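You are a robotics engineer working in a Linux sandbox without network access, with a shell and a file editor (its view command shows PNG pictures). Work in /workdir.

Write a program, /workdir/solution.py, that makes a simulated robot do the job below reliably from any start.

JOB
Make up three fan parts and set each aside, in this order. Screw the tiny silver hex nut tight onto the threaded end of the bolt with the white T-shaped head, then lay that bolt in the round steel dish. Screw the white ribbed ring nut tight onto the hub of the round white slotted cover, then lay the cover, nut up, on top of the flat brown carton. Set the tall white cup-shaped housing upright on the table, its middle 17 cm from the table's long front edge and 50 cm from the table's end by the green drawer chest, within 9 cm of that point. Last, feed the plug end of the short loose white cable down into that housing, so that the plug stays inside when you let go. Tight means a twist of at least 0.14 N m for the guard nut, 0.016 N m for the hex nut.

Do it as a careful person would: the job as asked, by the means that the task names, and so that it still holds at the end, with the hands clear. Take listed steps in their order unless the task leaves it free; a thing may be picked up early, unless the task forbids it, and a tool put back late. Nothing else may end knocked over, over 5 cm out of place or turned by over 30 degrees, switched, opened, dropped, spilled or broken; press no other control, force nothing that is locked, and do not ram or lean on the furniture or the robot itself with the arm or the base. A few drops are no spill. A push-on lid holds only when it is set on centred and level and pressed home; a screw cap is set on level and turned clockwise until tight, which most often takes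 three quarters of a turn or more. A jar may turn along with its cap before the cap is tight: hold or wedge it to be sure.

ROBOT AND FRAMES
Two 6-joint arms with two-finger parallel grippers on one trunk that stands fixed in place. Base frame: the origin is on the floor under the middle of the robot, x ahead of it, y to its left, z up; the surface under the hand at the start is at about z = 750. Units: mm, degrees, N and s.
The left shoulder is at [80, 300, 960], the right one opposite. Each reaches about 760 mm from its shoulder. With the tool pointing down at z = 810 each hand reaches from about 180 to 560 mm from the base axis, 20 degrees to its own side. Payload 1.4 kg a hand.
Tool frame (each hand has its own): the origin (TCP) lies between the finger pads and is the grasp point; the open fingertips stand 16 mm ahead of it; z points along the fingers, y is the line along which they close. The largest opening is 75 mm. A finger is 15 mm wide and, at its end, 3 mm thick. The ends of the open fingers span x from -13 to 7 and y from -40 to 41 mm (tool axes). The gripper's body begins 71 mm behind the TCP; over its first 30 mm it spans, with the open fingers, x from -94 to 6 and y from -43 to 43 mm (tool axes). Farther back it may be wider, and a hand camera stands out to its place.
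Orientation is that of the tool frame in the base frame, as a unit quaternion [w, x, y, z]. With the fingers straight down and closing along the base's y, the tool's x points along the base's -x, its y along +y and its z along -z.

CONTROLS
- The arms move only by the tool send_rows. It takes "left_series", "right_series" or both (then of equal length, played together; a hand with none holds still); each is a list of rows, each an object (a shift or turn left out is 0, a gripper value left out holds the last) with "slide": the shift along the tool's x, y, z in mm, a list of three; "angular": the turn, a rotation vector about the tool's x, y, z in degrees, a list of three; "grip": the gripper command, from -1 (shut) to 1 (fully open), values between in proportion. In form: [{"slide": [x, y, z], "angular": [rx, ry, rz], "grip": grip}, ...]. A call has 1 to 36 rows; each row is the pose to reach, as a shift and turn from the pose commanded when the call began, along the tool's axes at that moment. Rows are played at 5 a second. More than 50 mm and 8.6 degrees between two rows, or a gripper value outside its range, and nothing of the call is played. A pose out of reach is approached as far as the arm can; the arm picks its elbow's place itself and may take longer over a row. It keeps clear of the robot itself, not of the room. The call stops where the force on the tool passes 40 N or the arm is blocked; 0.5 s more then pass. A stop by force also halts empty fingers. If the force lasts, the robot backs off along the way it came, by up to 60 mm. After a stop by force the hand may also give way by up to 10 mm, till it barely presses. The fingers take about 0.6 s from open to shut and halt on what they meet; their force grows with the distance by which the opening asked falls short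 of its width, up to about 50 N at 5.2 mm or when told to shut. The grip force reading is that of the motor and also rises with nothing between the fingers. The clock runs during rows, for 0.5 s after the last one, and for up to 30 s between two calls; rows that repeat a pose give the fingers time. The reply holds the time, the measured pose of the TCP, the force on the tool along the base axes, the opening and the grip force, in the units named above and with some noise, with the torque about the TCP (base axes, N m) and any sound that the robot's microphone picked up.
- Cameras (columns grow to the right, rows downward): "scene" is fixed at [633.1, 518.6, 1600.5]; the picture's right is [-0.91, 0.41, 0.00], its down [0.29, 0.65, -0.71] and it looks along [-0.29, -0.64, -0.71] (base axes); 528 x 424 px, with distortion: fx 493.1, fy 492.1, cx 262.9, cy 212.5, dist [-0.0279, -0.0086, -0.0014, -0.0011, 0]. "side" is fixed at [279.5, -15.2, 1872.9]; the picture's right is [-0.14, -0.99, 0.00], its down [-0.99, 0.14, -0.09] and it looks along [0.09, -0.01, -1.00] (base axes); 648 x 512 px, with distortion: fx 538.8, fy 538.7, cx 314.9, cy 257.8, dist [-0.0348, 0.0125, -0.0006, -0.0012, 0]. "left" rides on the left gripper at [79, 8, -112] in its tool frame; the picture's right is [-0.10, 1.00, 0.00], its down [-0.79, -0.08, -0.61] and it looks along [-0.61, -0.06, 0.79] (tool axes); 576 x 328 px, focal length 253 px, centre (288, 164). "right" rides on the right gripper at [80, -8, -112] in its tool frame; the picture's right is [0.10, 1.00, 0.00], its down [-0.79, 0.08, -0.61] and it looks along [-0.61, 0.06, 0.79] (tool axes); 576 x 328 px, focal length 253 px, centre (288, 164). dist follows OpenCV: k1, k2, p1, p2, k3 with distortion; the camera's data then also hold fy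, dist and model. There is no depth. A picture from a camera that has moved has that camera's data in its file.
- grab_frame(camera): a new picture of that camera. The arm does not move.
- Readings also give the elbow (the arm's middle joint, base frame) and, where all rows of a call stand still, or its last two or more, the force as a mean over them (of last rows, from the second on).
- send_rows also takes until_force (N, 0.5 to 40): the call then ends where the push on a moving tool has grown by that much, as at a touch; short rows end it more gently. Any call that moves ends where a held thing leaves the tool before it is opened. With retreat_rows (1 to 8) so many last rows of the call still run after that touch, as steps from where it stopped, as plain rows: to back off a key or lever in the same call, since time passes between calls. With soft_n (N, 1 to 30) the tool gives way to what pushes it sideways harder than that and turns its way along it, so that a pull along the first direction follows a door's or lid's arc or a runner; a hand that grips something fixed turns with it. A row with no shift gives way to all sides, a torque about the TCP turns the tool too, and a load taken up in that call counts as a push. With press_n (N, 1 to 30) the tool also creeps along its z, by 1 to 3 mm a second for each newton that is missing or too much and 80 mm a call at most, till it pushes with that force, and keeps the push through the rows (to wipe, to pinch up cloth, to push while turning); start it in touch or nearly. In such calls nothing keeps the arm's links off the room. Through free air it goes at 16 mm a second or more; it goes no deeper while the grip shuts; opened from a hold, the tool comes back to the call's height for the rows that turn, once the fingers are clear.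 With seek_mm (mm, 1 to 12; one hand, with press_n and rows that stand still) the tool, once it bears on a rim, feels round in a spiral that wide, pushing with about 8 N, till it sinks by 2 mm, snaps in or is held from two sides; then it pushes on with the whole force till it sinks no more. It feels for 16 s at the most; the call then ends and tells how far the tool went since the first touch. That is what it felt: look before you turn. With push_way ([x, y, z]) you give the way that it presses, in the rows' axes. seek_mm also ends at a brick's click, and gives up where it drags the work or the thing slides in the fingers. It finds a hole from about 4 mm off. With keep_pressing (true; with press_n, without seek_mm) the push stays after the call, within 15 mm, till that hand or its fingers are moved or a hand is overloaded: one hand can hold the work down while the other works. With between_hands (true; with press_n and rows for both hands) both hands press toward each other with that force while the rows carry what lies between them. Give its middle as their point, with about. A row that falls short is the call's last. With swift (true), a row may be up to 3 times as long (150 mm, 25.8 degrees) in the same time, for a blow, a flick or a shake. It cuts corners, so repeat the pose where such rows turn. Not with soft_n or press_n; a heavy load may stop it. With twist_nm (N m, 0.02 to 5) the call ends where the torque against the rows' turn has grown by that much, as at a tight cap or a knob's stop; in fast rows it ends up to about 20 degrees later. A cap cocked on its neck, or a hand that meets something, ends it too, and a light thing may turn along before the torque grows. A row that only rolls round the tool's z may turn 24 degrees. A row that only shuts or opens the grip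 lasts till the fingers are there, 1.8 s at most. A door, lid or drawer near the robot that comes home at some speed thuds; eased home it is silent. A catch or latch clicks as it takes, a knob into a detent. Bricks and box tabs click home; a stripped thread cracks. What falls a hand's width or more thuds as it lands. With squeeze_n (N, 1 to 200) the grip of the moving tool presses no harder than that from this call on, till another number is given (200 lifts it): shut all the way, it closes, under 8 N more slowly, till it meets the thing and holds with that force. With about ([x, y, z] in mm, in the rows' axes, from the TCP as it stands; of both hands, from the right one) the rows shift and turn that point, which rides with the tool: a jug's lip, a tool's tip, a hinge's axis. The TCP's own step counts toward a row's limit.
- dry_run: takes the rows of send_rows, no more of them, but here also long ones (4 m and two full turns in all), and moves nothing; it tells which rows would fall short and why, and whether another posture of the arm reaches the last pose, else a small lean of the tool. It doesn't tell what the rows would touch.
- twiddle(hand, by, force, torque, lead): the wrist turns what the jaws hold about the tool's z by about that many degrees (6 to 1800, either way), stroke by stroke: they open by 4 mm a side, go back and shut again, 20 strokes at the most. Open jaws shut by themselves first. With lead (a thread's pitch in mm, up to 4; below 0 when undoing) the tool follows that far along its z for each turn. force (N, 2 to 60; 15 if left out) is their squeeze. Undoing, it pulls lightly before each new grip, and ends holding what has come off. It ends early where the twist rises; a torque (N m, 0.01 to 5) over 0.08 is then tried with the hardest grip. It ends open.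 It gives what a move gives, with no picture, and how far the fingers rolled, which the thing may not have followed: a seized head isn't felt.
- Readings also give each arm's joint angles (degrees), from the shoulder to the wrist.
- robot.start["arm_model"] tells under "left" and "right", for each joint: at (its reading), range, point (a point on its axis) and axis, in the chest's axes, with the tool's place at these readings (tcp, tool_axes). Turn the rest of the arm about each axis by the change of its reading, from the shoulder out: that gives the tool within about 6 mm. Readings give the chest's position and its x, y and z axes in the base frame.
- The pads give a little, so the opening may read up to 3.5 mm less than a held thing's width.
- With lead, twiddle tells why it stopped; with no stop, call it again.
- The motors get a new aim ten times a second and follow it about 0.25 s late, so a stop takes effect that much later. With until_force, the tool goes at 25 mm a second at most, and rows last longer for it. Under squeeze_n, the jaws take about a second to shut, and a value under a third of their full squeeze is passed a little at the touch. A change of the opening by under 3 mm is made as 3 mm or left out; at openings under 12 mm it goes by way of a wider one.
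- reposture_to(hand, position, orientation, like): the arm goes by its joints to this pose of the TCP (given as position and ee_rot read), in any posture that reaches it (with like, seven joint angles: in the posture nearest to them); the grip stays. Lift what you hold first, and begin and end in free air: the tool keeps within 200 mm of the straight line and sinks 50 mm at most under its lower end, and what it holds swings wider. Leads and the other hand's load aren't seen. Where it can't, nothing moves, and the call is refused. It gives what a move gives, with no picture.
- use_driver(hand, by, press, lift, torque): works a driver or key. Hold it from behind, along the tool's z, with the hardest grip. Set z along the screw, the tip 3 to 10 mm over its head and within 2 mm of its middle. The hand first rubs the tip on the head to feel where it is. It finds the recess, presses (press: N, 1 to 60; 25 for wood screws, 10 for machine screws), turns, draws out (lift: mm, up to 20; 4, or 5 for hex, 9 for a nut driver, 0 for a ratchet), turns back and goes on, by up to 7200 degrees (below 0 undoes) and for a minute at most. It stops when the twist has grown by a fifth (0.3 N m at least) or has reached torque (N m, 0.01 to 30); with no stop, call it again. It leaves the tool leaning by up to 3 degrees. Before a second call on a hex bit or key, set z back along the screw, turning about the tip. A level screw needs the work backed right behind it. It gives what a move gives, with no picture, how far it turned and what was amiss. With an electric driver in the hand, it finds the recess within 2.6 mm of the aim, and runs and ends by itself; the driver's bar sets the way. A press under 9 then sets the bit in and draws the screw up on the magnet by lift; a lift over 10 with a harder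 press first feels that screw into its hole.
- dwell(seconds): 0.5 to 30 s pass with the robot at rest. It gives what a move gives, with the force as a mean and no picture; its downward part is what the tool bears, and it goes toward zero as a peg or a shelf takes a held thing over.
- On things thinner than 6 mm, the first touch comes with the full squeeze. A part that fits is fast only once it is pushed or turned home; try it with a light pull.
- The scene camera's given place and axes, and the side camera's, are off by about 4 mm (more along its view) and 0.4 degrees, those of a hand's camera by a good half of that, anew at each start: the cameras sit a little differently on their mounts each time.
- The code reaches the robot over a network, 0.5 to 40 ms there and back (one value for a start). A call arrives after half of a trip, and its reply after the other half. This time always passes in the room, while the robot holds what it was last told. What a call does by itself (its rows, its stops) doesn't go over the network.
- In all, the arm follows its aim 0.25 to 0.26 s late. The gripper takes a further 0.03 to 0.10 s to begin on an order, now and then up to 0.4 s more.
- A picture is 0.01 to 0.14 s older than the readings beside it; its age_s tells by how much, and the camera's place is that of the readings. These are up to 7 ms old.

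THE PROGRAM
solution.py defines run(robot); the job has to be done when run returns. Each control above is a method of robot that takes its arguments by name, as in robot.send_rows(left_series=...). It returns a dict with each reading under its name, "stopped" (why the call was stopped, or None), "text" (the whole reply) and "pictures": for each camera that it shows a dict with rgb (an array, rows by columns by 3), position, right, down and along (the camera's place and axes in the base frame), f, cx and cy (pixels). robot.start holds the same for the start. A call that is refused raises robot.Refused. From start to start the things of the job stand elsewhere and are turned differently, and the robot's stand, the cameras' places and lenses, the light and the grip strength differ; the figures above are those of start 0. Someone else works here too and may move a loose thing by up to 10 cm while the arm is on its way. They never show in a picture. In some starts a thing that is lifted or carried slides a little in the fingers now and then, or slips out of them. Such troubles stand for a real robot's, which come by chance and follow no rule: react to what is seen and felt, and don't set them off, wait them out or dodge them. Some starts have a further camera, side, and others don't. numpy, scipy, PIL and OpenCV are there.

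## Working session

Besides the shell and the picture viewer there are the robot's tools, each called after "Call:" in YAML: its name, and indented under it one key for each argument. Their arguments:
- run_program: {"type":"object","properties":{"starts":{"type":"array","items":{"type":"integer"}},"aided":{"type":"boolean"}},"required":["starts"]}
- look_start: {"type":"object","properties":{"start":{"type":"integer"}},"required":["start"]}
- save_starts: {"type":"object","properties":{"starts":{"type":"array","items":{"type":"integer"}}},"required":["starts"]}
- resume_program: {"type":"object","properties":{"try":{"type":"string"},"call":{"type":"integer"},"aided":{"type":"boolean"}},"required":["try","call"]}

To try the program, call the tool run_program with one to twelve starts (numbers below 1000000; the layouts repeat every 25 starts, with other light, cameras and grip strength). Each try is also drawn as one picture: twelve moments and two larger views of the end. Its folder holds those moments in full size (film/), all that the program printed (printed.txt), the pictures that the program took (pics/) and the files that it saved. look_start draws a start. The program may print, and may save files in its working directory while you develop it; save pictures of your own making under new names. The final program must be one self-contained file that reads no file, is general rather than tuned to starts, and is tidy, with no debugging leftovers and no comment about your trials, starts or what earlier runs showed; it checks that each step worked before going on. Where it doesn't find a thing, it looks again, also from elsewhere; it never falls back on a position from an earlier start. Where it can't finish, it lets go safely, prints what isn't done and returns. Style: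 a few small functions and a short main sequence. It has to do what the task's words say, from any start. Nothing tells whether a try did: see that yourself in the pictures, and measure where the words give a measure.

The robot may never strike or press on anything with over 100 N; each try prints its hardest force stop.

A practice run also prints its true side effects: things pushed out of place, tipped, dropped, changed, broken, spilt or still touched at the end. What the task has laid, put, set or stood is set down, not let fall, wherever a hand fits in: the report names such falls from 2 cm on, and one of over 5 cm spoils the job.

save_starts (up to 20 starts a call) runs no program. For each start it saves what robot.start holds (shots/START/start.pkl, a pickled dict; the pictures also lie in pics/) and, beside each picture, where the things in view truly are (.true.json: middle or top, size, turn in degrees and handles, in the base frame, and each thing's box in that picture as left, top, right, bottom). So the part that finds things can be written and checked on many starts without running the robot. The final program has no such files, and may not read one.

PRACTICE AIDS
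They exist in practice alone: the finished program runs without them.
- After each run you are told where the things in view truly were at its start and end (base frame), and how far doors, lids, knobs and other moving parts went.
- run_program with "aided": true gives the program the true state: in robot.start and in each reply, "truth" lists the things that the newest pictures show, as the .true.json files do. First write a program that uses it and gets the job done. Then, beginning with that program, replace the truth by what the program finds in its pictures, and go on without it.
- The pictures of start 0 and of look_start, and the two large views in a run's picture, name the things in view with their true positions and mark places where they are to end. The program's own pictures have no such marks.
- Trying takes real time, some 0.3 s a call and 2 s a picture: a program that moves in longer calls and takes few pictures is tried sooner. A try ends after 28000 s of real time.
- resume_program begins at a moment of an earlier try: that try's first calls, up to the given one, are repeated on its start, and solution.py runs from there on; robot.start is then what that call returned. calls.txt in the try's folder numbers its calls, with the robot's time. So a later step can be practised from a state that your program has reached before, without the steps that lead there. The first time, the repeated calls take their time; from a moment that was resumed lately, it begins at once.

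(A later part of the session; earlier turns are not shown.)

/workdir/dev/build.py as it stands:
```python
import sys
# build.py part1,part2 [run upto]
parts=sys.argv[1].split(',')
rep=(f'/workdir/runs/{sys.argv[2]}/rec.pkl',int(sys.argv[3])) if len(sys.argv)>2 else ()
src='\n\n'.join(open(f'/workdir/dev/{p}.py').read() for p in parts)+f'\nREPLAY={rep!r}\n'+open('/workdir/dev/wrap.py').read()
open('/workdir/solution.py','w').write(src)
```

```bash
cd /workdir/dev; wc -l core.py see.py move.py job.py wrap.py build.py; cat core.py
```

```text
  509 core.py
  188 see.py
  308 move.py
  480 job.py
   45 wrap.py
    6 build.py
 1536 total
from collections import namedtuple
from itertools import combinations, islice, product

import cv2
import numpy as np
from scipy.ndimage import uniform_filter1d
from scipy.optimize import least_squares
from scipy.spatial.distance import cdist
from scipy.spatial.transform import Rotation

TABLE = 750.0
UP = np.array([0.0, 0.0, 1.0])
JOINTS = [0, 1, 3, 4, 5, 6]


class Trouble(Exception):
    """A step did not work out."""


class Unreachable(Trouble):
    """No arm gets there."""


# ---------------------------------------------------------------- poses

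def turn(degrees):
    return cv2.Rodrigues(np.radians(np.asarray(degrees, float)))[0]


def turn_vector(matrix):
    return Rotation.from_matrix(matrix).as_rotvec(degrees=True)


def pose(position=(0, 0, 0), axes=np.eye(3)):
    matrix = np.eye(4)
    matrix[:3, :3], matrix[:3, 3] = axes, position
    return matrix


def small_pose(six):
    return pose(six[:3], turn(six[3:]))


def apply(frame, points):
    return np.asarray(points, float) @ frame[:3, :3].T + frame[:3, 3]


def gap(goal, now):
    """Shift (mm) and turn (degrees) from one pose to another, in base axes."""
    return np.r_[goal[:3, 3] - now[:3, 3], turn_vector(goal[:3, :3] @ now[:3, :3].T)]


def shifted(frame, by):
    return pose(by) @ frame


def heading(degrees):
    return np.array([np.cos(np.radians(degrees)), np.sin(np.radians(degrees)), 0.0])


def bearing(vector):
    return np.degrees(np.arctan2(vector[1], vector[0]))


def wrapped(degrees, period=360):
    return (degrees + period / 2) % period - period / 2


def downward(yaw, ahead=0.0, aside=0.0):
    """Tool axes with the camera looking along yaw and the fingers leaning ahead and to the left."""
    return turn([0, 0, yaw]) @ turn([aside, -ahead, 0]) @ np.diag([-1.0, 1.0, -1.0])


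inverse, norm = np.linalg.inv, np.linalg.norm


# ---------------------------------------------------------------- arms

class Arm:
    """One arm: its kinematics as read, their measured errors, and its moves (in true poses)."""

    # joint zeros, joint sag, base shift and tilt, tool shift and tilt
    ERROR_SPREAD = np.array([1, 1.5, 2, 4, 3, 4, .01, 1, 1, 2, 2, 1, 15, 15, 10, .4, .4, .01, 4, 4, 4, .4, .4, .01])
    USUAL_ERRORS = np.r_[np.zeros(6), 0, -.3, -.2, -1.7, -2.2, -.3, 0, 0, -5, 0, 0, 0, -1.7, .3, -1.9, 0, 0, 0]
    MARGIN = np.array([[6, -6], [6, -6], [34, -6], [6, -6], [6, -6], [4, -4]])  # to the joints' limits and a straight elbow
    WIGGLE = np.array([1, 1, -1, 1, 1, 1.0])
    # spheres (x, y, z, radius; tool axes) round the gripper's body and camera, and round its fingers
    BODY = np.array([[-22, 0, -100, 42], [-62, 0, -100, 42], [-44, 0, -160, 46], [79, 0, -112, 28], [35, 0, -130, 30.0]])
    FINGERS = np.array([[0, 25, 0, 17], [0, -25, 0, 17], [-20, 0, -42, 40.0]])

    def __init__(self, bench, name):
        robot = self.robot = bench.robot
        self.bench, self.name, self.side = bench, name, 1 if name == "left" else -1
        model, chest = robot.start["arm_model"][name], np.array(robot.start["chest position"])
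        self.zero, self.limits, self.axes = (np.array(model[key])[JOINTS] for key in ("at", "range", "axis"))
        self.axes /= norm(self.axes, axis=1, keepdims=True)
        self.points = np.array(model["point"])[JOINTS] + chest
        self.home = pose(model["tcp"] + chest, Rotation.from_matrix(np.transpose(model["tool_axes"])).as_matrix())
        self.errors, self.fixes, self.load, self.adrift = self.USUAL_ERRORS, [], None, False
        self.note(robot.start)
        self.aim = self.reading
        self.given_mount = inverse(self.reading) @ camera_pose(robot.start["pictures"][name])
        self.mount = self.given_mount

    def chain(self, angles):
        """The tool's pose, and each joint's axis and a point on it."""
        frame, axes, points = np.eye(4), [], []
        for axis, point, angle in zip(self.axes, self.points, angles - self.zero):
            axes.append(frame[:3, :3] @ axis)
            points.append(apply(frame, point))
            spin = turn(axis * angle)
            frame = frame @ pose(point - spin @ point, spin)
        return frame @ self.home, np.array(axes), np.array(points)

    def true_pose(self, angles, errors=None):
        zeros, sag, base, tool = np.split(self.errors if errors is None else errors, 4)
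        frame, axes, points = self.chain(angles)
        lever = np.cross(axes, apply(frame, [-35, 0, -120]) - points)[:, 2] / 300
        foot = pose(self.points[0])
        return foot @ small_pose(base) @ inverse(foot) @ self.chain(angles + zeros + sag * lever)[0] @ small_pose(tool)

    def outward(self, place):
        return bearing(place[:3, 3] - self.points[0])

    def solve(self, goal, seed=None, margin=1.0, as_read=False):
        """Joint angles for a pose, or None where it is out of reach."""
        angles = np.array([self.outward(goal), 40, 90, 30, 90, 0] if seed is None else seed)
        weights = np.array([1, 1, 1, 4, 4, 4.0])
        for _ in range(18):
            frame, axes, points = self.chain(angles)
            miss = gap(goal, frame if as_read else self.true_pose(angles)) * weights
            if abs(miss).max() < 0.03:
                return angles
            rates = np.c_[np.radians(np.cross(axes, frame[:3, 3] - points)), axes].T * weights[:, None]
            step = np.linalg.solve(rates.T @ rates + 0.02 * np.eye(6), rates.T @ miss)
            angles = np.clip(angles + step * min(1, 25 / abs(step).max()), *(self.limits + margin * self.MARGIN).T)
        return None

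    def note(self, reply):
        w, x, y, z = reply[self.name + "_ee_rot"]
        self.reading = pose(reply[self.name + "_position"], Rotation.from_quat([x, y, z, w]).as_matrix())
        self.angles = np.array(reply[self.name + "_joint angles"])[JOINTS]
        self.angles = self.angles_at(self.reading)
        self.opening, self.force, self.moment = (np.array(reply[self.name + key]) for key in ("_grip_width", "_ft_force", "_moment"))
        self.reply = reply  #DEV

    def angles_at(self, reading):
        angles = self.solve(reading, self.angles, margin=-0.5, as_read=True)
        return self.angles if angles is None else angles

    @property
    def tool(self):
        return self.true_pose(self.angles)

    @property
    def aimed(self):
        return self.true_pose(self.angles_at(self.aim))

    @property
    def other(self):
        return self.bench.right if self is self.bench.left else self.bench.left

    def row(self, reading):
        step = inverse(self.aim) @ reading
        return {"slide": step[:3, 3].tolist(), "angular": turn_vector(step[:3, :3]).tolist()}

    def play(self, postures, opening=None, **options):
        """Send the joints through these postures, one a row."""
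        grip = {} if opening is None else {"grip": float(np.clip(opening / 37.5 - 1, -1, 1))}
        for first in range(0, len(postures), 36):
            aims = [self.chain(angles)[0] for angles in postures[first:first + 36]]
            reply = self.robot.send_rows(**{self.name + "_series": [{**self.row(aim), **grip} for aim in aims]}, **options)
            stop = reply["stopped"] or next((line for line in reply["text"].splitlines() if "out of reach" in line), None)
            for arm in self.bench.arms:
                arm.note(reply)
                if stop:
                    arm.aim, arm.adrift = arm.reading, True
            if stop:
                raise Trouble(stop)
            self.aim = aims[-1]

    def between(self, start, end, pace=40.0):
        """Postures along a joint move, each within a row's reach of the one before."""
        count = 1
        while True:
            postures = np.linspace(start, end, count + 1)
            frames = [self.chain(angles)[0] for angles in postures]
            steps = np.array([gap(a, b) for a, b in zip(frames, frames[1:])])
            excess = max(norm(steps[:, :3], axis=1).max() / pace, norm(steps[:, 3:], axis=1).max() / 8)
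            if excess <= 1:
                return list(postures[1:])
            count = max(count + 1, int(count * excess))

    def reach(self, goal, seed=None):
        angles = self.solve(goal, seed, margin=0.35)
        if angles is None:
            raise Trouble(f"the {self.name} arm can't reach {goal[:3, 3].round()}")
        return angles

    def line(self, goal, pace=30.0, about=(0, 0, 0)):
        """Postures that take a point of the tool along a straight line, from the present aim to the goal."""
        postures, offset = [self.angles_at(self.aim)], pose(about)
        start = self.true_pose(postures[0]) @ offset
        way = gap(goal @ offset, start)
        count = int(max(norm(way[:3]) / pace, norm(way[3:]) / 6)) + 1
        for part in np.arange(1, count + 1) / count:
            frame = pose(start[:3, 3] + part * way[:3], turn(part * way[3:]) @ start[:3, :3])
            postures.append(self.reach(frame @ inverse(offset), postures[-1]))
        return postures[1:]

    def trace(self, frames):
        postures = [self.angles_at(self.aim)]
        for frame in frames:
            postures.append(self.reach(frame, postures[-1]))
        return postures[1:]

    def glide(self, goal, pace=30.0, opening=None, **options):
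        postures = self.line(goal, pace)
        self.play(postures + postures[-1:] * 2, opening, **options)

    def grip(self, opening, **options):
        self.play([self.angles_at(self.aim)] * 5, opening, **options)

    def settle(self, goal, tolerance=1.5, tries=4):
        """Come to rest at a pose nearby. Returns how far off the tool is."""
        angles = self.reach(goal)
        for _ in range(tries):
            self.play(self.between(self.angles_at(self.aim), angles, 15) + self.wiggle(angles))
            miss = norm(gap(goal, self.tool)[:3])
            if miss < tolerance:
                break
        return miss

    def wiggle(self, angles, size=1.2, rows=12):
        """A fading to and fro about a posture, which leaves the joints' friction at rest in its middle."""
        return [angles + self.WIGGLE * size * (1 - k / rows) * (-1) ** k for k in range(rows + 1)]

    def spheres(self, angles, whole=True):
        """Spheres that stand for the arm; if whole, also for its fingers and what they hold."""
        hand = np.vstack([self.BODY, self.FINGERS, *([self.load.bulk] if self.load else [])]) if whole else self.BODY
        forearm = np.linspace(*self.chain(angles)[2][2:4], 5)
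        return np.vstack([np.c_[apply(self.true_pose(angles), hand[:, :3]), hand[:, 3]], np.c_[forearm, [42] * 5]])

    def clearance(self, angles, whole=True):
        spheres = self.spheres(angles, whole)
        return (self.bench.room(spheres[:, :3]) - spheres[:, 3]).min()

    def meets_body(self, angles):
        """Whether this posture, or one a little nearer, would run into the robot itself."""
        spheres = self.spheres(angles, whole=False)[:len(self.BODY)]
        if (spheres[:, 0] - spheres[:, 3]).min() > 215:
            return False
        row = self.row(shifted(self.chain(angles)[0], [-10, 0, -4]))
        return "robot's body" in self.robot.dry_run(**{self.name + "_series": [row]})["text"]

    def travel(self, goal, opening=None):
        """Go to a pose by the joints, with the arm raised on the way as far as it takes to clear everything."""
        start, end = self.angles_at(self.aim), self.reach(goal)
        others = self.other.spheres(self.other.angles)
        def room(angles):
            own = self.spheres(angles)[:, None]
            return min(self.clearance(angles), (norm(own[..., :3] - others[:, :3], axis=2) - own[..., 3] - others[:, 3]).min())
        enough, routes = min(30, room(start) - 3, room(end) - 3), []
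        for rise, fall in ((0, 0), (8, 8), (16, 0), (0, 16), (16, 16), (26, 26), (38, 38)):
            stations = [start, start - [0, rise, 0, 0, 0, 0], end - [0, fall, 0, 0, 0, 0], end]
            route = [angles for a, b in zip(stations, stations[1:]) for angles in self.between(a, b)]
            routes.append((min(map(room, route)), route))
            if routes[-1][0] > enough:
                break
        least, route = max(routes, key=lambda entry: entry[0])
        if least < enough: log('tight route', self.name, least, enough)  #DEV
        self.play(route + [end] * 2, opening)
        if self.adrift:
            self.anchor()

    def anchor(self):
        """After a stop the robot's commanded pose is not known; set it anew."""
        x, y, z, w = Rotation.from_matrix(self.aim[:3, :3]).as_quat()
        self.note(self.robot.reposture_to(hand=self.name, position=self.aim[:3, 3].tolist(), orientation=[w, x, y, z],
                                          like=np.insert(self.angles, 2, 0).tolist()))
        self.adrift = False

    def fit_errors(self):
        """Fit the errors to the camera poses that were measured, trusting the newest most."""
        def misfit(errors):
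            misses = np.array([gap(seen, self.true_pose(angles, errors) @ self.mount) for angles, seen in self.fixes])
            misses[-1] *= 4
            return np.r_[(misses / SLACK).ravel(), (errors - self.USUAL_ERRORS) / self.ERROR_SPREAD]
        self.errors = least_squares(misfit, self.errors, x_scale=self.ERROR_SPREAD, max_nfev=4).x


# ---------------------------------------------------------------- pictures

def camera_pose(picture):
    axes = np.transpose([picture["right"], picture["down"], picture["along"]])
    return pose(picture["position"], Rotation.from_matrix(axes).as_matrix())


def picture_layers(rgb, clear):
    """Maps of a picture in which one sort of thing stands out."""
    shade, palest = np.log(rgb.mean(2, dtype=np.float32) + 10), np.float32(rgb.min(2))
    colour = np.log(cv2.GaussianBlur(np.float32(rgb), (0, 0), 0.7) + 10)
    white = np.clip((palest / np.percentile(palest[clear], 30) - 1) / 2, 0, 1)
    ridges = cv2.dilate(cv2.morphologyEx(shade, cv2.MORPH_TOPHAT, np.ones((5, 5))), np.ones((2, 2)))
    holes = cv2.GaussianBlur(cv2.morphologyEx(shade, cv2.MORPH_BLACKHAT, np.ones((9, 9))), (0, 0), 2)
    layers = {"shade": shade, "white": white, "ridges": np.minimum(ridges / 0.35, 1),
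              "slots": np.minimum(holes / 0.2, 1) * cv2.GaussianBlur(white, (0, 0), 3),
              "brown": np.clip(colour @ [1.5, 0, -1.5], 0, 1), "green": colour @ [-0.75, 1, -0.25]}
    return {name: np.float32(layer) for name, layer in layers.items()}


class View:
    """A picture of a hand camera, with the best known pose of that camera."""

    # corners of a finger in tool axes, y counted from its gripping face
    FINGER = np.array([[7, 0, 16], [7, 3, 16], [-3, 0, 16], [7, 21, -45], [7, 25, -62], [7, 0, -62], [-50, 0, -35.0]])

    def __init__(self, arm):
        picture = arm.robot.grab_frame(camera=arm.name)["pictures"][arm.name]
        self.arm, self.rgb = arm, np.asarray(picture["rgb"], np.uint8)[:240]
        self.focal, self.centre = picture["f"], np.array([picture["cx"], picture["cy"]]) - 0.5
        self.angles = arm.angles_at(camera_pose(picture) @ inverse(arm.given_mount))
        self.camera = arm.true_pose(self.angles) @ arm.mount
        self.clear = np.ones(self.rgb.shape[:2], np.uint8)
        fingers = [(self.FINGER + [0, arm.opening / 2, 0]) * [1, side, 1] for side in (1, -1)]
        for corners in fingers + ([arm.load.bulk[:, :3]] if arm.load and arm.load.kind is not HOUSING else []):
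            outline = cv2.convexHull(np.int32(np.clip(self.pixels(corners, arm.mount), -999, 999).round()))
            cv2.fillConvexPoly(self.clear, outline, 0)
            cv2.polylines(self.clear, [outline], True, 0, 5)
        self.layers = picture_layers(self.rgb, self.clear > 0)

    def pixels(self, points, camera=None):
        local = apply(inverse(self.camera if camera is None else camera), points)
        return self.centre + self.focal * local[..., :2] / np.maximum(local[..., 2:], 1e-3)

    def rays(self, pixels):
        """Directions of pixels in the camera's axes."""
        flat = (np.asarray(pixels) - self.centre) / self.focal
        return np.concatenate([flat, np.ones_like(flat[..., :1])], -1)

    def sample(self, points, layer, steepness=0.5):
        """What a layer of the picture shows at a grid of points, and which of them it shows well."""
        places = np.float32(np.clip(self.pixels(points), -99, 9999))
        values = cv2.remap(self.layers[layer], places, None, cv2.INTER_LINEAR)
        offsets = self.camera[:3, 3] - points
        steep = offsets[..., 2] > steepness * norm(offsets, axis=-1)
        on_table = points[..., 0] > self.arm.bench.front + 3
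        return values, (cv2.remap(self.clear, places, None, cv2.INTER_NEAREST) > 0) & steep & on_table


def meet_level(cameras, rays, height=TABLE):
    """Where rays (in camera axes) meet a level plane."""
    rays = np.einsum("...ij,...j->...i", cameras[..., :3, :3], rays)
    return cameras[..., :3, 3] + rays * (height - cameras[..., 2:3, 3]) / rays[..., 2:]


def level_grid(centre, half, step, height=TABLE):
    """Points of a level raster: columns run along x, rows along y."""
    xs, ys = (np.arange(-h, h + step / 2, step) + c for c, h in zip(centre, np.broadcast_to(half, 2)))
    return np.stack(np.broadcast_arrays(xs, ys[:, None], height), -1)


def on_grid(grid, cells):
    """The points at (column, row) cells of a raster."""
    cells = np.asarray(cells, float)
    return grid[0, 0] + cells[..., :1] * (grid[0, 1] - grid[0, 0]) + cells[..., 1:] * (grid[1, 0] - grid[0, 0])


def peak(scores):
    """The best score, and its (column, row) to a fraction of a cell."""
    _, best, _, (x, y) = cv2.minMaxLoc(scores)
    if not (0 < x < scores.shape[1] - 1 and 0 < y < scores.shape[0] - 1):
        return best, np.array([x, y], float)
    before, after = scores[[y, y - 1], [x - 1, x]], scores[[y, y + 1], [x + 1, x]]
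    return best, [x, y] + (after - before) / (2 * (2 * best - before - after) + 1e-9)


# ---------------------------------------------------------------- calibration on the table's grain

GRAIN_GRID = level_grid((500, -50), (340, 500), 1.25)


def grain(view):
    """The fine mottling of the bare table seen from above, and where it is seen."""
    shade, seen = view.sample(GRAIN_GRID, "shade")
    if seen.sum() < 500:
        return np.zeros_like(shade), np.zeros_like(seen)
    bright = seen & (shade > np.percentile(shade[seen], 35) + 0.5)
    seen &= cv2.dilate(np.uint8(bright), np.ones((9, 9))) == 0
    weight = np.float32(seen)
    fine, coarse = (cv2.GaussianBlur(shade * weight, (0, 0), s) / (cv2.GaussianBlur(weight, (0, 0), s) + 1e-4) for s in (1.1, 5))
    return np.clip(fine - coarse, -0.06, 0.06) * weight, seen


def match_grain(first, second, search, half=18, spacing=26):
    """Points of the table that show the same grain in two top views."""
    cover = [cv2.blur(np.float32(seen), (2 * half + 1,) * 2) for _, seen in (first, second)]
    pairs = []
    for y, x in np.argwhere(((cover[0] > 0.8) & (cover[1] > 0.6))[::spacing, ::spacing]) * spacing:
        if min(x, y) < half or y + half >= len(cover[0]) or x + half >= len(cover[0].T):
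            continue
        left, top = max(0, x - half - search), max(0, y - half - search)
        area = second[0][top:y + half + search + 1, left:x + half + search + 1]
        patch = first[0][y - half:y + half + 1, x - half:x + half + 1]
        score, cell = peak(cv2.matchTemplate(area, patch, cv2.TM_CCOEFF_NORMED))
        if score > 0.45:
            pairs.append([(x, y), cell + (left + half, top + half)])
    pairs = np.float32(pairs).reshape(-1, 2, 2)
    agree = np.zeros(len(pairs), bool)
    if len(pairs) >= 6:
        fit, votes = cv2.estimateAffine2D(pairs[:, 0].copy(), pairs[:, 1].copy(), ransacReprojThreshold=1 + search / 20)
        if fit is not None and votes.sum() >= 6 and abs(fit[:, :2] - np.eye(2)).max() < 0.3:
            agree = votes.ravel() > 0
    return on_grid(GRAIN_GRID, pairs[agree, 0]), on_grid(GRAIN_GRID, pairs[agree, 1])


def robust_fit(misfit, start, data, scale, rounds=8):
    """Least squares in which the first `data` misfits count less the farther they are beyond `scale`."""
    values = np.array(start, float)
    for count in range(rounds):
        misses = misfit(values)
        if count % 4 == 0:
            rates = np.transpose([misfit(values + step) - misses for step in np.eye(len(values)) * 1e-3]) / 1e-3
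        weights = np.ones(len(misses))
        weights[:data] = 1 / (1 + (misses[:data] / max(scale, 3 * np.median(abs(misses[:data])))) ** 2)
        values -= np.linalg.solve(rates.T * weights @ rates, rates.T @ (weights * misses))
    return values


SLACK = np.array([0.7, 0.7, 0.7, 0.15, 0.15, 0.15])


def shared_points(views, search):
    """For each point of the table that two views share: the numbers of both views, and its ray in each."""
    grains, owners, rays = [grain(view) for view in views], [], []
    for pair in combinations(range(len(views)), 2):
        points = match_grain(grains[pair[0]], grains[pair[1]], search, spacing=36)
        owners += [pair] * len(points[0])
        rays += zip(*(views[k].rays(views[k].pixels(p)) for k, p in zip(pair, points)))
    if len(owners) < 100:
        raise Trouble("the table shows too little grain to calibrate on")
    return np.transpose(owners), np.swapaxes(rays, 0, 1)


def calibrate(arms, views):
    """Find the arms' errors that make all views agree on the table's grain. Returns a map of that grain."""
    def cameras(values):
        errors = dict(zip(arms, Arm.USUAL_ERRORS + values[:48].reshape(2, -1) * Arm.ERROR_SPREAD))
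        return np.array([view.arm.true_pose(view.angles, errors[view.arm]) @ view.arm.mount @ small_pose(slack * SLACK)
                         for view, slack in zip(views, values[48:].reshape(-1, 6))])

    def misfit(values):
        points = meet_level(cameras(values)[owners], rays)
        return np.r_[(points[0] - points[1])[:, :2].ravel() / 0.5, values]

    values = np.zeros(48 + 6 * len(views))
    for search in (45, 10, 4):
        owners, rays = shared_points(views, search)
        values = robust_fit(misfit, values, 2 * owners.shape[1], 1.0)
        for view, camera in zip(views, cameras(values)):
            view.camera = camera
    for arm, errors in zip(arms, values[:48].reshape(2, -1)):
        arm.errors = Arm.USUAL_ERRORS + errors * Arm.ERROR_SPREAD
        arm.fixes = [(view.angles, view.camera) for view in views if view.arm is arm]
    shades, seen = map(sum, zip(*map(grain, views)))
    return np.float32(shades / np.maximum(seen, 1)), seen > 0


def located_view(arm):
    """A new picture; the table's grain in it corrects its camera pose and the errors of the arm."""
    view = View(arm)
    for search in (8, 3):
        seen, known = match_grain(grain(view), arm.bench.grain, search, half=14, spacing=14)
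        if len(seen) < 12:
            log('not located')  #DEV
            return view
        rays, start = view.rays(view.pixels(seen)), view.camera
        def misfit(six):
            return np.r_[(meet_level(start @ small_pose(six), rays) - known)[:, :2].ravel() / 0.4, six / SLACK / 3]
        view.camera = start @ small_pose(robust_fit(misfit, np.zeros(6), 2 * len(seen), 1.0))
    log('located', len(seen), gap(view.camera, arm.true_pose(view.angles) @ arm.mount))  #DEV
    arm.fixes.append((view.angles, view.camera))
    arm.fit_errors()
    return view


def fingertip(view, corner):
    """The pixel of a dark finger's tip against a bright background."""
    expected = view.pixels(corner, view.arm.mount)
    patch = cv2.resize(cv2.getRectSubPix(np.exp(view.layers["shade"]), (24, 24), tuple(expected)), None, fx=8, fy=8, interpolation=cv2.INTER_CUBIC)
    dark, bright = np.percentile(patch, [3, 90])
    rows, columns = np.nonzero(patch < (dark + bright) / 2)
    return expected + (np.array([columns[rows < rows.min() + 12].mean(), rows.min()]) + 0.5) / 8 - 12


def sight_fingers(arm):
    """Find where the camera truly sits on the hand, from the fingertips seen against the wall."""
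    corners, pixels = [], []
    for opening in (75, 50, 25):
        arm.grip(opening)
        view = View(arm)
        for side in (1, -1):
            corners.append([6.5, side * (arm.opening / 2 + 1.75), 16])
            pixels.append(fingertip(view, corners[-1]))
    def misfit(shift):
        return np.r_[(view.pixels(corners, pose(shift) @ arm.given_mount) - pixels).ravel() / 0.5, shift / 2.5]
    shift = robust_fit(misfit, np.zeros(3), 12, 2.0)
    arm.mount = pose(shift) @ arm.given_mount
    arm.grip(75)
```

```bash
cd /workdir/dev; cat see.py
```

```text
# ---------------------------------------------------------------- finding things

def band(value, low, high):
    return (low < value) & (value < high)


def bolt_shape(x, y, radius, angle):
    head = (abs(y) < 16.5) & band(x + 0.15 * abs(y), -4.5, 7.5)
    return np.maximum(head, 0.6 * ((abs(y) < 2.7) & band(x, 0, 37)))


def hex_nut_shape(x, y, radius, angle):
    return 0.8 * ((radius > 2.6) & (radius * np.cos(np.radians((angle + 30) % 60 - 30)) < 5))


def ring_nut_shape(x, y, radius, angle):
    ribs = band(radius, 13.5, 23.5) & (radius * abs(np.sin(np.radians((angle + 22.5) % 45 - 22.5))) < 1.2)
    return np.maximum(band(radius, 13.5, 18) | ribs, 0.5 * band(radius, 13.5, 23))


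def cover_shape(x, y, radius, angle):
    return band(radius, 22, 47) + 0.6 * band(radius, 47, 58) + 0.5 * (radius <= 22)


def dish_shape(x, y, radius, angle):
    return 0.5 * (radius < 59) + 0.15 * band(radius, 55, 59)


def housing_shape(x, y, radius, angle):
    return 0.7 * (abs(np.where(abs(angle) < 25, x - 63.5, radius - 58)) < 2)


def carton_shape(x, y, radius, angle):
    return 0.5 * ((abs(x) < 135) & (abs(y) < 75))


def nut_face_shape(x, y, radius, angle):
    return 0.5 * band(radius, 3.0, 4.5)


# A shape is drawn in the level plane at `height`, `half` a side wide, and repeats every `period` degrees.
# A thing's bulk is a box with rounded corners: half length, half width, radius, top.
Kind = namedtuple("Kind", "name shape layer height half step period least bulk")
BOLT = Kind("bolt", bolt_shape, "white", 761, 42, 1.0, 360, 0.55, (0, 0, 20, 762))
HEX_NUT = Kind("hex nut", hex_nut_shape, "white", 754.7, 12, 0.8, 60, 0.65, (0, 0, 6, 755))
RING_NUT = Kind("ring nut", ring_nut_shape, "white", 763.5, 32, 1.0, 45, 0.6, (0, 0, 25, 764))
COVER = Kind("cover", cover_shape, "slots", 762, 75, 1.5, 1, 0.62, (0, 0, 70, 782))
DISH = Kind("dish", dish_shape, "white", 768, 72, 2.0, 1, 0.6, (0, 0, 59, 770))
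HOUSING = Kind("housing", housing_shape, "ridges", 898, 72, 1.5, 360, 0.3, (0, 0, 66, 912))
CARTON = Kind("carton", carton_shape, "brown", 800, 160, 4.0, 180, 0.6, (135, 75, 0, 800))
CABLE = Kind("cable", None, "shade", 753, 110, 1.0, 360, 0.6, (0, 0, 20, 756))
NUT_FACE = Kind("hex nut's face", nut_face_shape, "shade", 755, 5.5, 0.25, 1, 0.2, None)

WORK_AREA = (490, -60), (330, 500)
CABLE_POINTS = 36  # the whole cable is longer than so many steps of 5 mm


def top_view(views, grid, layer):
    """What most of the views show at the points of a raster, and which points any of them shows."""
    image, shown = np.zeros((2, *grid.shape[:2]), np.float32)
    for top in range(0, len(grid), 64):
        rows = slice(top, top + 64)
        samples = [view.sample(grid[rows], layer, 0.3 if grid[0, 0, 2] > 790 else 0.45) for view in views]
        counts = np.sum([seen for _, seen in samples], 0)
        ordered = np.sort([np.where(seen, values, np.inf) for values, seen in samples], 0)
        middle = np.take_along_axis(ordered, np.maximum(counts - 1, 0)[None] // 2, 0)[0]
        image[rows], shown[rows] = np.where(counts > 0, middle, 0), counts > 0
    return image, shown


def template(kind, yaw, step):
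    cells = np.ceil(kind.half / step)
    fine = (np.arange(6 * cells + 3) - 3 * cells - 1) * step / 3
    x, y, _ = np.moveaxis(np.dstack([*np.meshgrid(fine, fine), np.zeros((len(fine),) * 2)]) @ turn([0, 0, yaw]), 2, 0)
    shade = np.float32(kind.shape(x, y, np.hypot(x, y), np.degrees(np.arctan2(y, x))))
    return cv2.GaussianBlur(shade, (0, 0), np.clip(2.1 / step, 1.5, 5))[1::3, 1::3].copy()


def best_match(kind, views, centre, half, step, yaws, doubt=None):
    """Score, yaw and place of the best likeness to a shape, counting only what the views show."""
    grid = level_grid(centre[:2], np.add(half, kind.half), step, kind.height)
    image, seen = top_view(views, grid, kind.layer)
    def sums(values, pattern):
        return cv2.matchTemplate(values, pattern, cv2.TM_CCORR)
    window = np.ones_like(template(kind, 0, step))
    count = np.maximum(sums(seen, window), 1)
    mean = sums(image, window) / count
    spread = np.maximum(sums(image ** 2, window) - count * mean ** 2, 1e-4 * window.size)
    matches, border = [], len(window) // 2
    penalty = np.float32(doubt(grid[border:-border, border:-border].reshape(-1, 3)).reshape(count.shape) if doubt else 0)
    for yaw in yaws:
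        pattern = template(kind, yaw, step)
        total, energy = sums(seen, pattern), sums(seen, pattern ** 2)
        common, own = sums(image, pattern) - mean * total, np.maximum(energy - total ** 2 / count, 1e-2)
        shown = np.minimum(count / window.size + 0.2, energy / (pattern ** 2).sum())
        score, cell = peak(common / np.sqrt(own * spread) * np.clip(common / own / 0.3, 0, 1) * np.minimum(shown / 0.7, 1) - penalty)
        matches.append((score, yaw, on_grid(grid, cell + border)))
    return max(matches, key=lambda match: match[0])


def find(kind, views, centre, half, doubt=None):
    """The pose of a thing that lies in this part of the table, or None. `doubt` marks down the scores of unlikely points."""
    _, yaw, place = best_match(kind, views, centre, half, kind.step, np.arange(0, kind.period, 10), doubt)
    yaws = yaw + np.arange(-9, 10, 1.5) if kind.period > 1 else [0]
    score, yaw, place = best_match(kind, views, place, 4 * kind.step, kind.step / 2, yaws)
    log(kind.name, place, yaw, round(score, 2))  #DEV
    return pose(place, turn([0, 0, yaw])) if score > kind.least else None


def table_corner(views):
    """The x of the table's front edge and the y of its end by the drawer chest."""
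    def edge(grid, layer, sign, limit):
        image, seen = top_view(views, grid, layer)
        rise = np.clip(sign * (image[:, 3:] - image[:, :-3]), -limit, limit) * seen[:, 3:] * seen[:, :-3]
        return on_grid(grid, [np.convolve(rise.mean(0), [1, 2, 1], "same").argmax() + 1.5, 0])
    front = edge(level_grid((280, -50), (170, 350), 2), "white", -1, 0.3)[0]
    end = edge(level_grid((front + 160, 490), (140, 170), 2).swapaxes(0, 1).copy(), "green", 1, 0.04)[1]
    return front, end


def slender(shade, seen, width):
    """The cells of a raster that belong to something bright and narrower than so many cells."""
    disc = cv2.getStructuringElement(cv2.MORPH_ELLIPSE, (width, width))
    return np.uint8((cv2.morphologyEx(np.where(seen, shade, shade.max()), cv2.MORPH_TOPHAT, disc) > CABLE.least) & (seen > 0))


def centre_line(outline):
    """Points 5 mm apart along the middle of a long, thin outline, and its width at each."""
    first, last = sorted(np.unravel_index(cdist(outline, outline).argmax(), (len(outline),) * 2))
    side, other = outline[first:last + 1], np.vstack([outline[last:], outline[:first + 1]])
    across = other[cdist(side, other).argmin(1)]
    middle = uniform_filter1d(np.c_[(side + across) / 2, norm(side - across, axis=1) + 1], 7, axis=0, mode="nearest")
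    along = np.r_[0, norm(np.diff(middle[:, :3], axis=0), axis=1).cumsum()]
    line = np.transpose([np.interp(np.arange(0, along[-1], 5), along, column) for column in middle.T])
    return line[:, :3], line[:, 3]


def trace_cable(views, centre, half, front):
    """Points of the cable from its plug on: a thin bright line with one thick end, whole or cut off by the table's edge."""
    grid = level_grid(centre[:2], np.add(half, CABLE.half), 1, CABLE.height)
    outlines = cv2.findContours(slender(*top_view(views, grid, CABLE.layer), 19), cv2.RETR_EXTERNAL, cv2.CHAIN_APPROX_NONE)[0]
    lines = [centre_line(on_grid(grid, outline[:, 0])) for outline in outlines if 70 < len(outline) < 600]
    found = [(0, np.zeros((0, 3)))]
    for points, widths in lines + [(points[::-1], widths[::-1]) for points, widths in lines]:
        if 8 < len(points) < 47 and 3.5 < np.percentile(widths[7:], 75) < 8.5 and points[:, 0].max() > front + 30:
            swell, cut = widths[1:5].mean() / np.median(widths[7:]), points[[0, -1], 0] < front + 18
            if swell > 1.2 and (cut[1] or len(points) > CABLE_POINTS) or cut[0] and len(points) > 30:
                found.append((len(points) + swell, points))
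                log('line', len(points), points[0], points[-1], widths[1:5].mean().round(1), np.percentile(widths[7:], [50, 75]))  #DEV
    return max(found, key=lambda entry: entry[0])[1]


def contrast_in_dish(view, dish):
    """How much the brightness varies on the dish's floor: an empty floor is even."""
    grid = level_grid(dish[:2, 3], 32, 1, TABLE + 5)
    shade = view.sample(grid, "shade")[0][norm(grid[..., :2] - dish[:2, 3], axis=2) < 30]
    return np.ptp(np.percentile(shade, [1, 99]))


def shank_pixels(view, ends):
    """Where a picture shows the two ends of the bolt's shank, which stands out by its greenish sheen."""
    expected = view.pixels(ends)
    corner = np.int32(expected.mean(0)) - 50
    green = cv2.getRectSubPix(view.layers["green"], (101, 101), (corner + 50.0).tolist())
    pixels = np.dstack(np.mgrid[:101, :101][::-1]) + corner
    radii = 2.75 * view.focal / norm(ends - view.camera[:3, 3], axis=1)
    def rod(four):
        a, b = four.reshape(2, 2)
        part = np.clip((pixels - a) @ (b - a) / norm(b - a) ** 2, 0, 1)
        outside = norm(pixels - a - part[..., None] * (b - a), axis=-1) - np.interp(part, [0, 1], radii)
        return np.float32(np.clip(0.5 - outside / 2.5, 0, 1))
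    score, cell = peak(cv2.matchTemplate(green, rod(expected)[28:-28, 36:-36], cv2.TM_CCOEFF_NORMED))
    if score < 0.5:
        raise Trouble("the bolt's shank is not to be seen")
    start = (expected + cell - (36, 28)).ravel()
    near = cv2.dilate(rod(start), np.ones((9, 9))) > 0
    def misfit(four):
        shade = rod(four)[near]
        return np.polyval(np.polyfit(shade, green[near], 1), shade) - green[near]
    return least_squares(misfit, start, diff_step=1e-4).x.reshape(2, 2)


def crossing(views, pixels, weights):
    """The point nearest to the rays of these pixels."""
    rays = np.array([view.camera[:3, :3] @ view.rays(pixel) for view, pixel in zip(views, pixels)])
    rays /= norm(rays, axis=1, keepdims=True)
    across = (np.eye(3) - rays[:, :, None] * rays[:, None]) * np.reshape(weights, (-1, 1, 1))
    return np.linalg.solve(across.sum(0), np.einsum("nij,nj->i", across, [view.camera[:3, 3] for view in views]))
```

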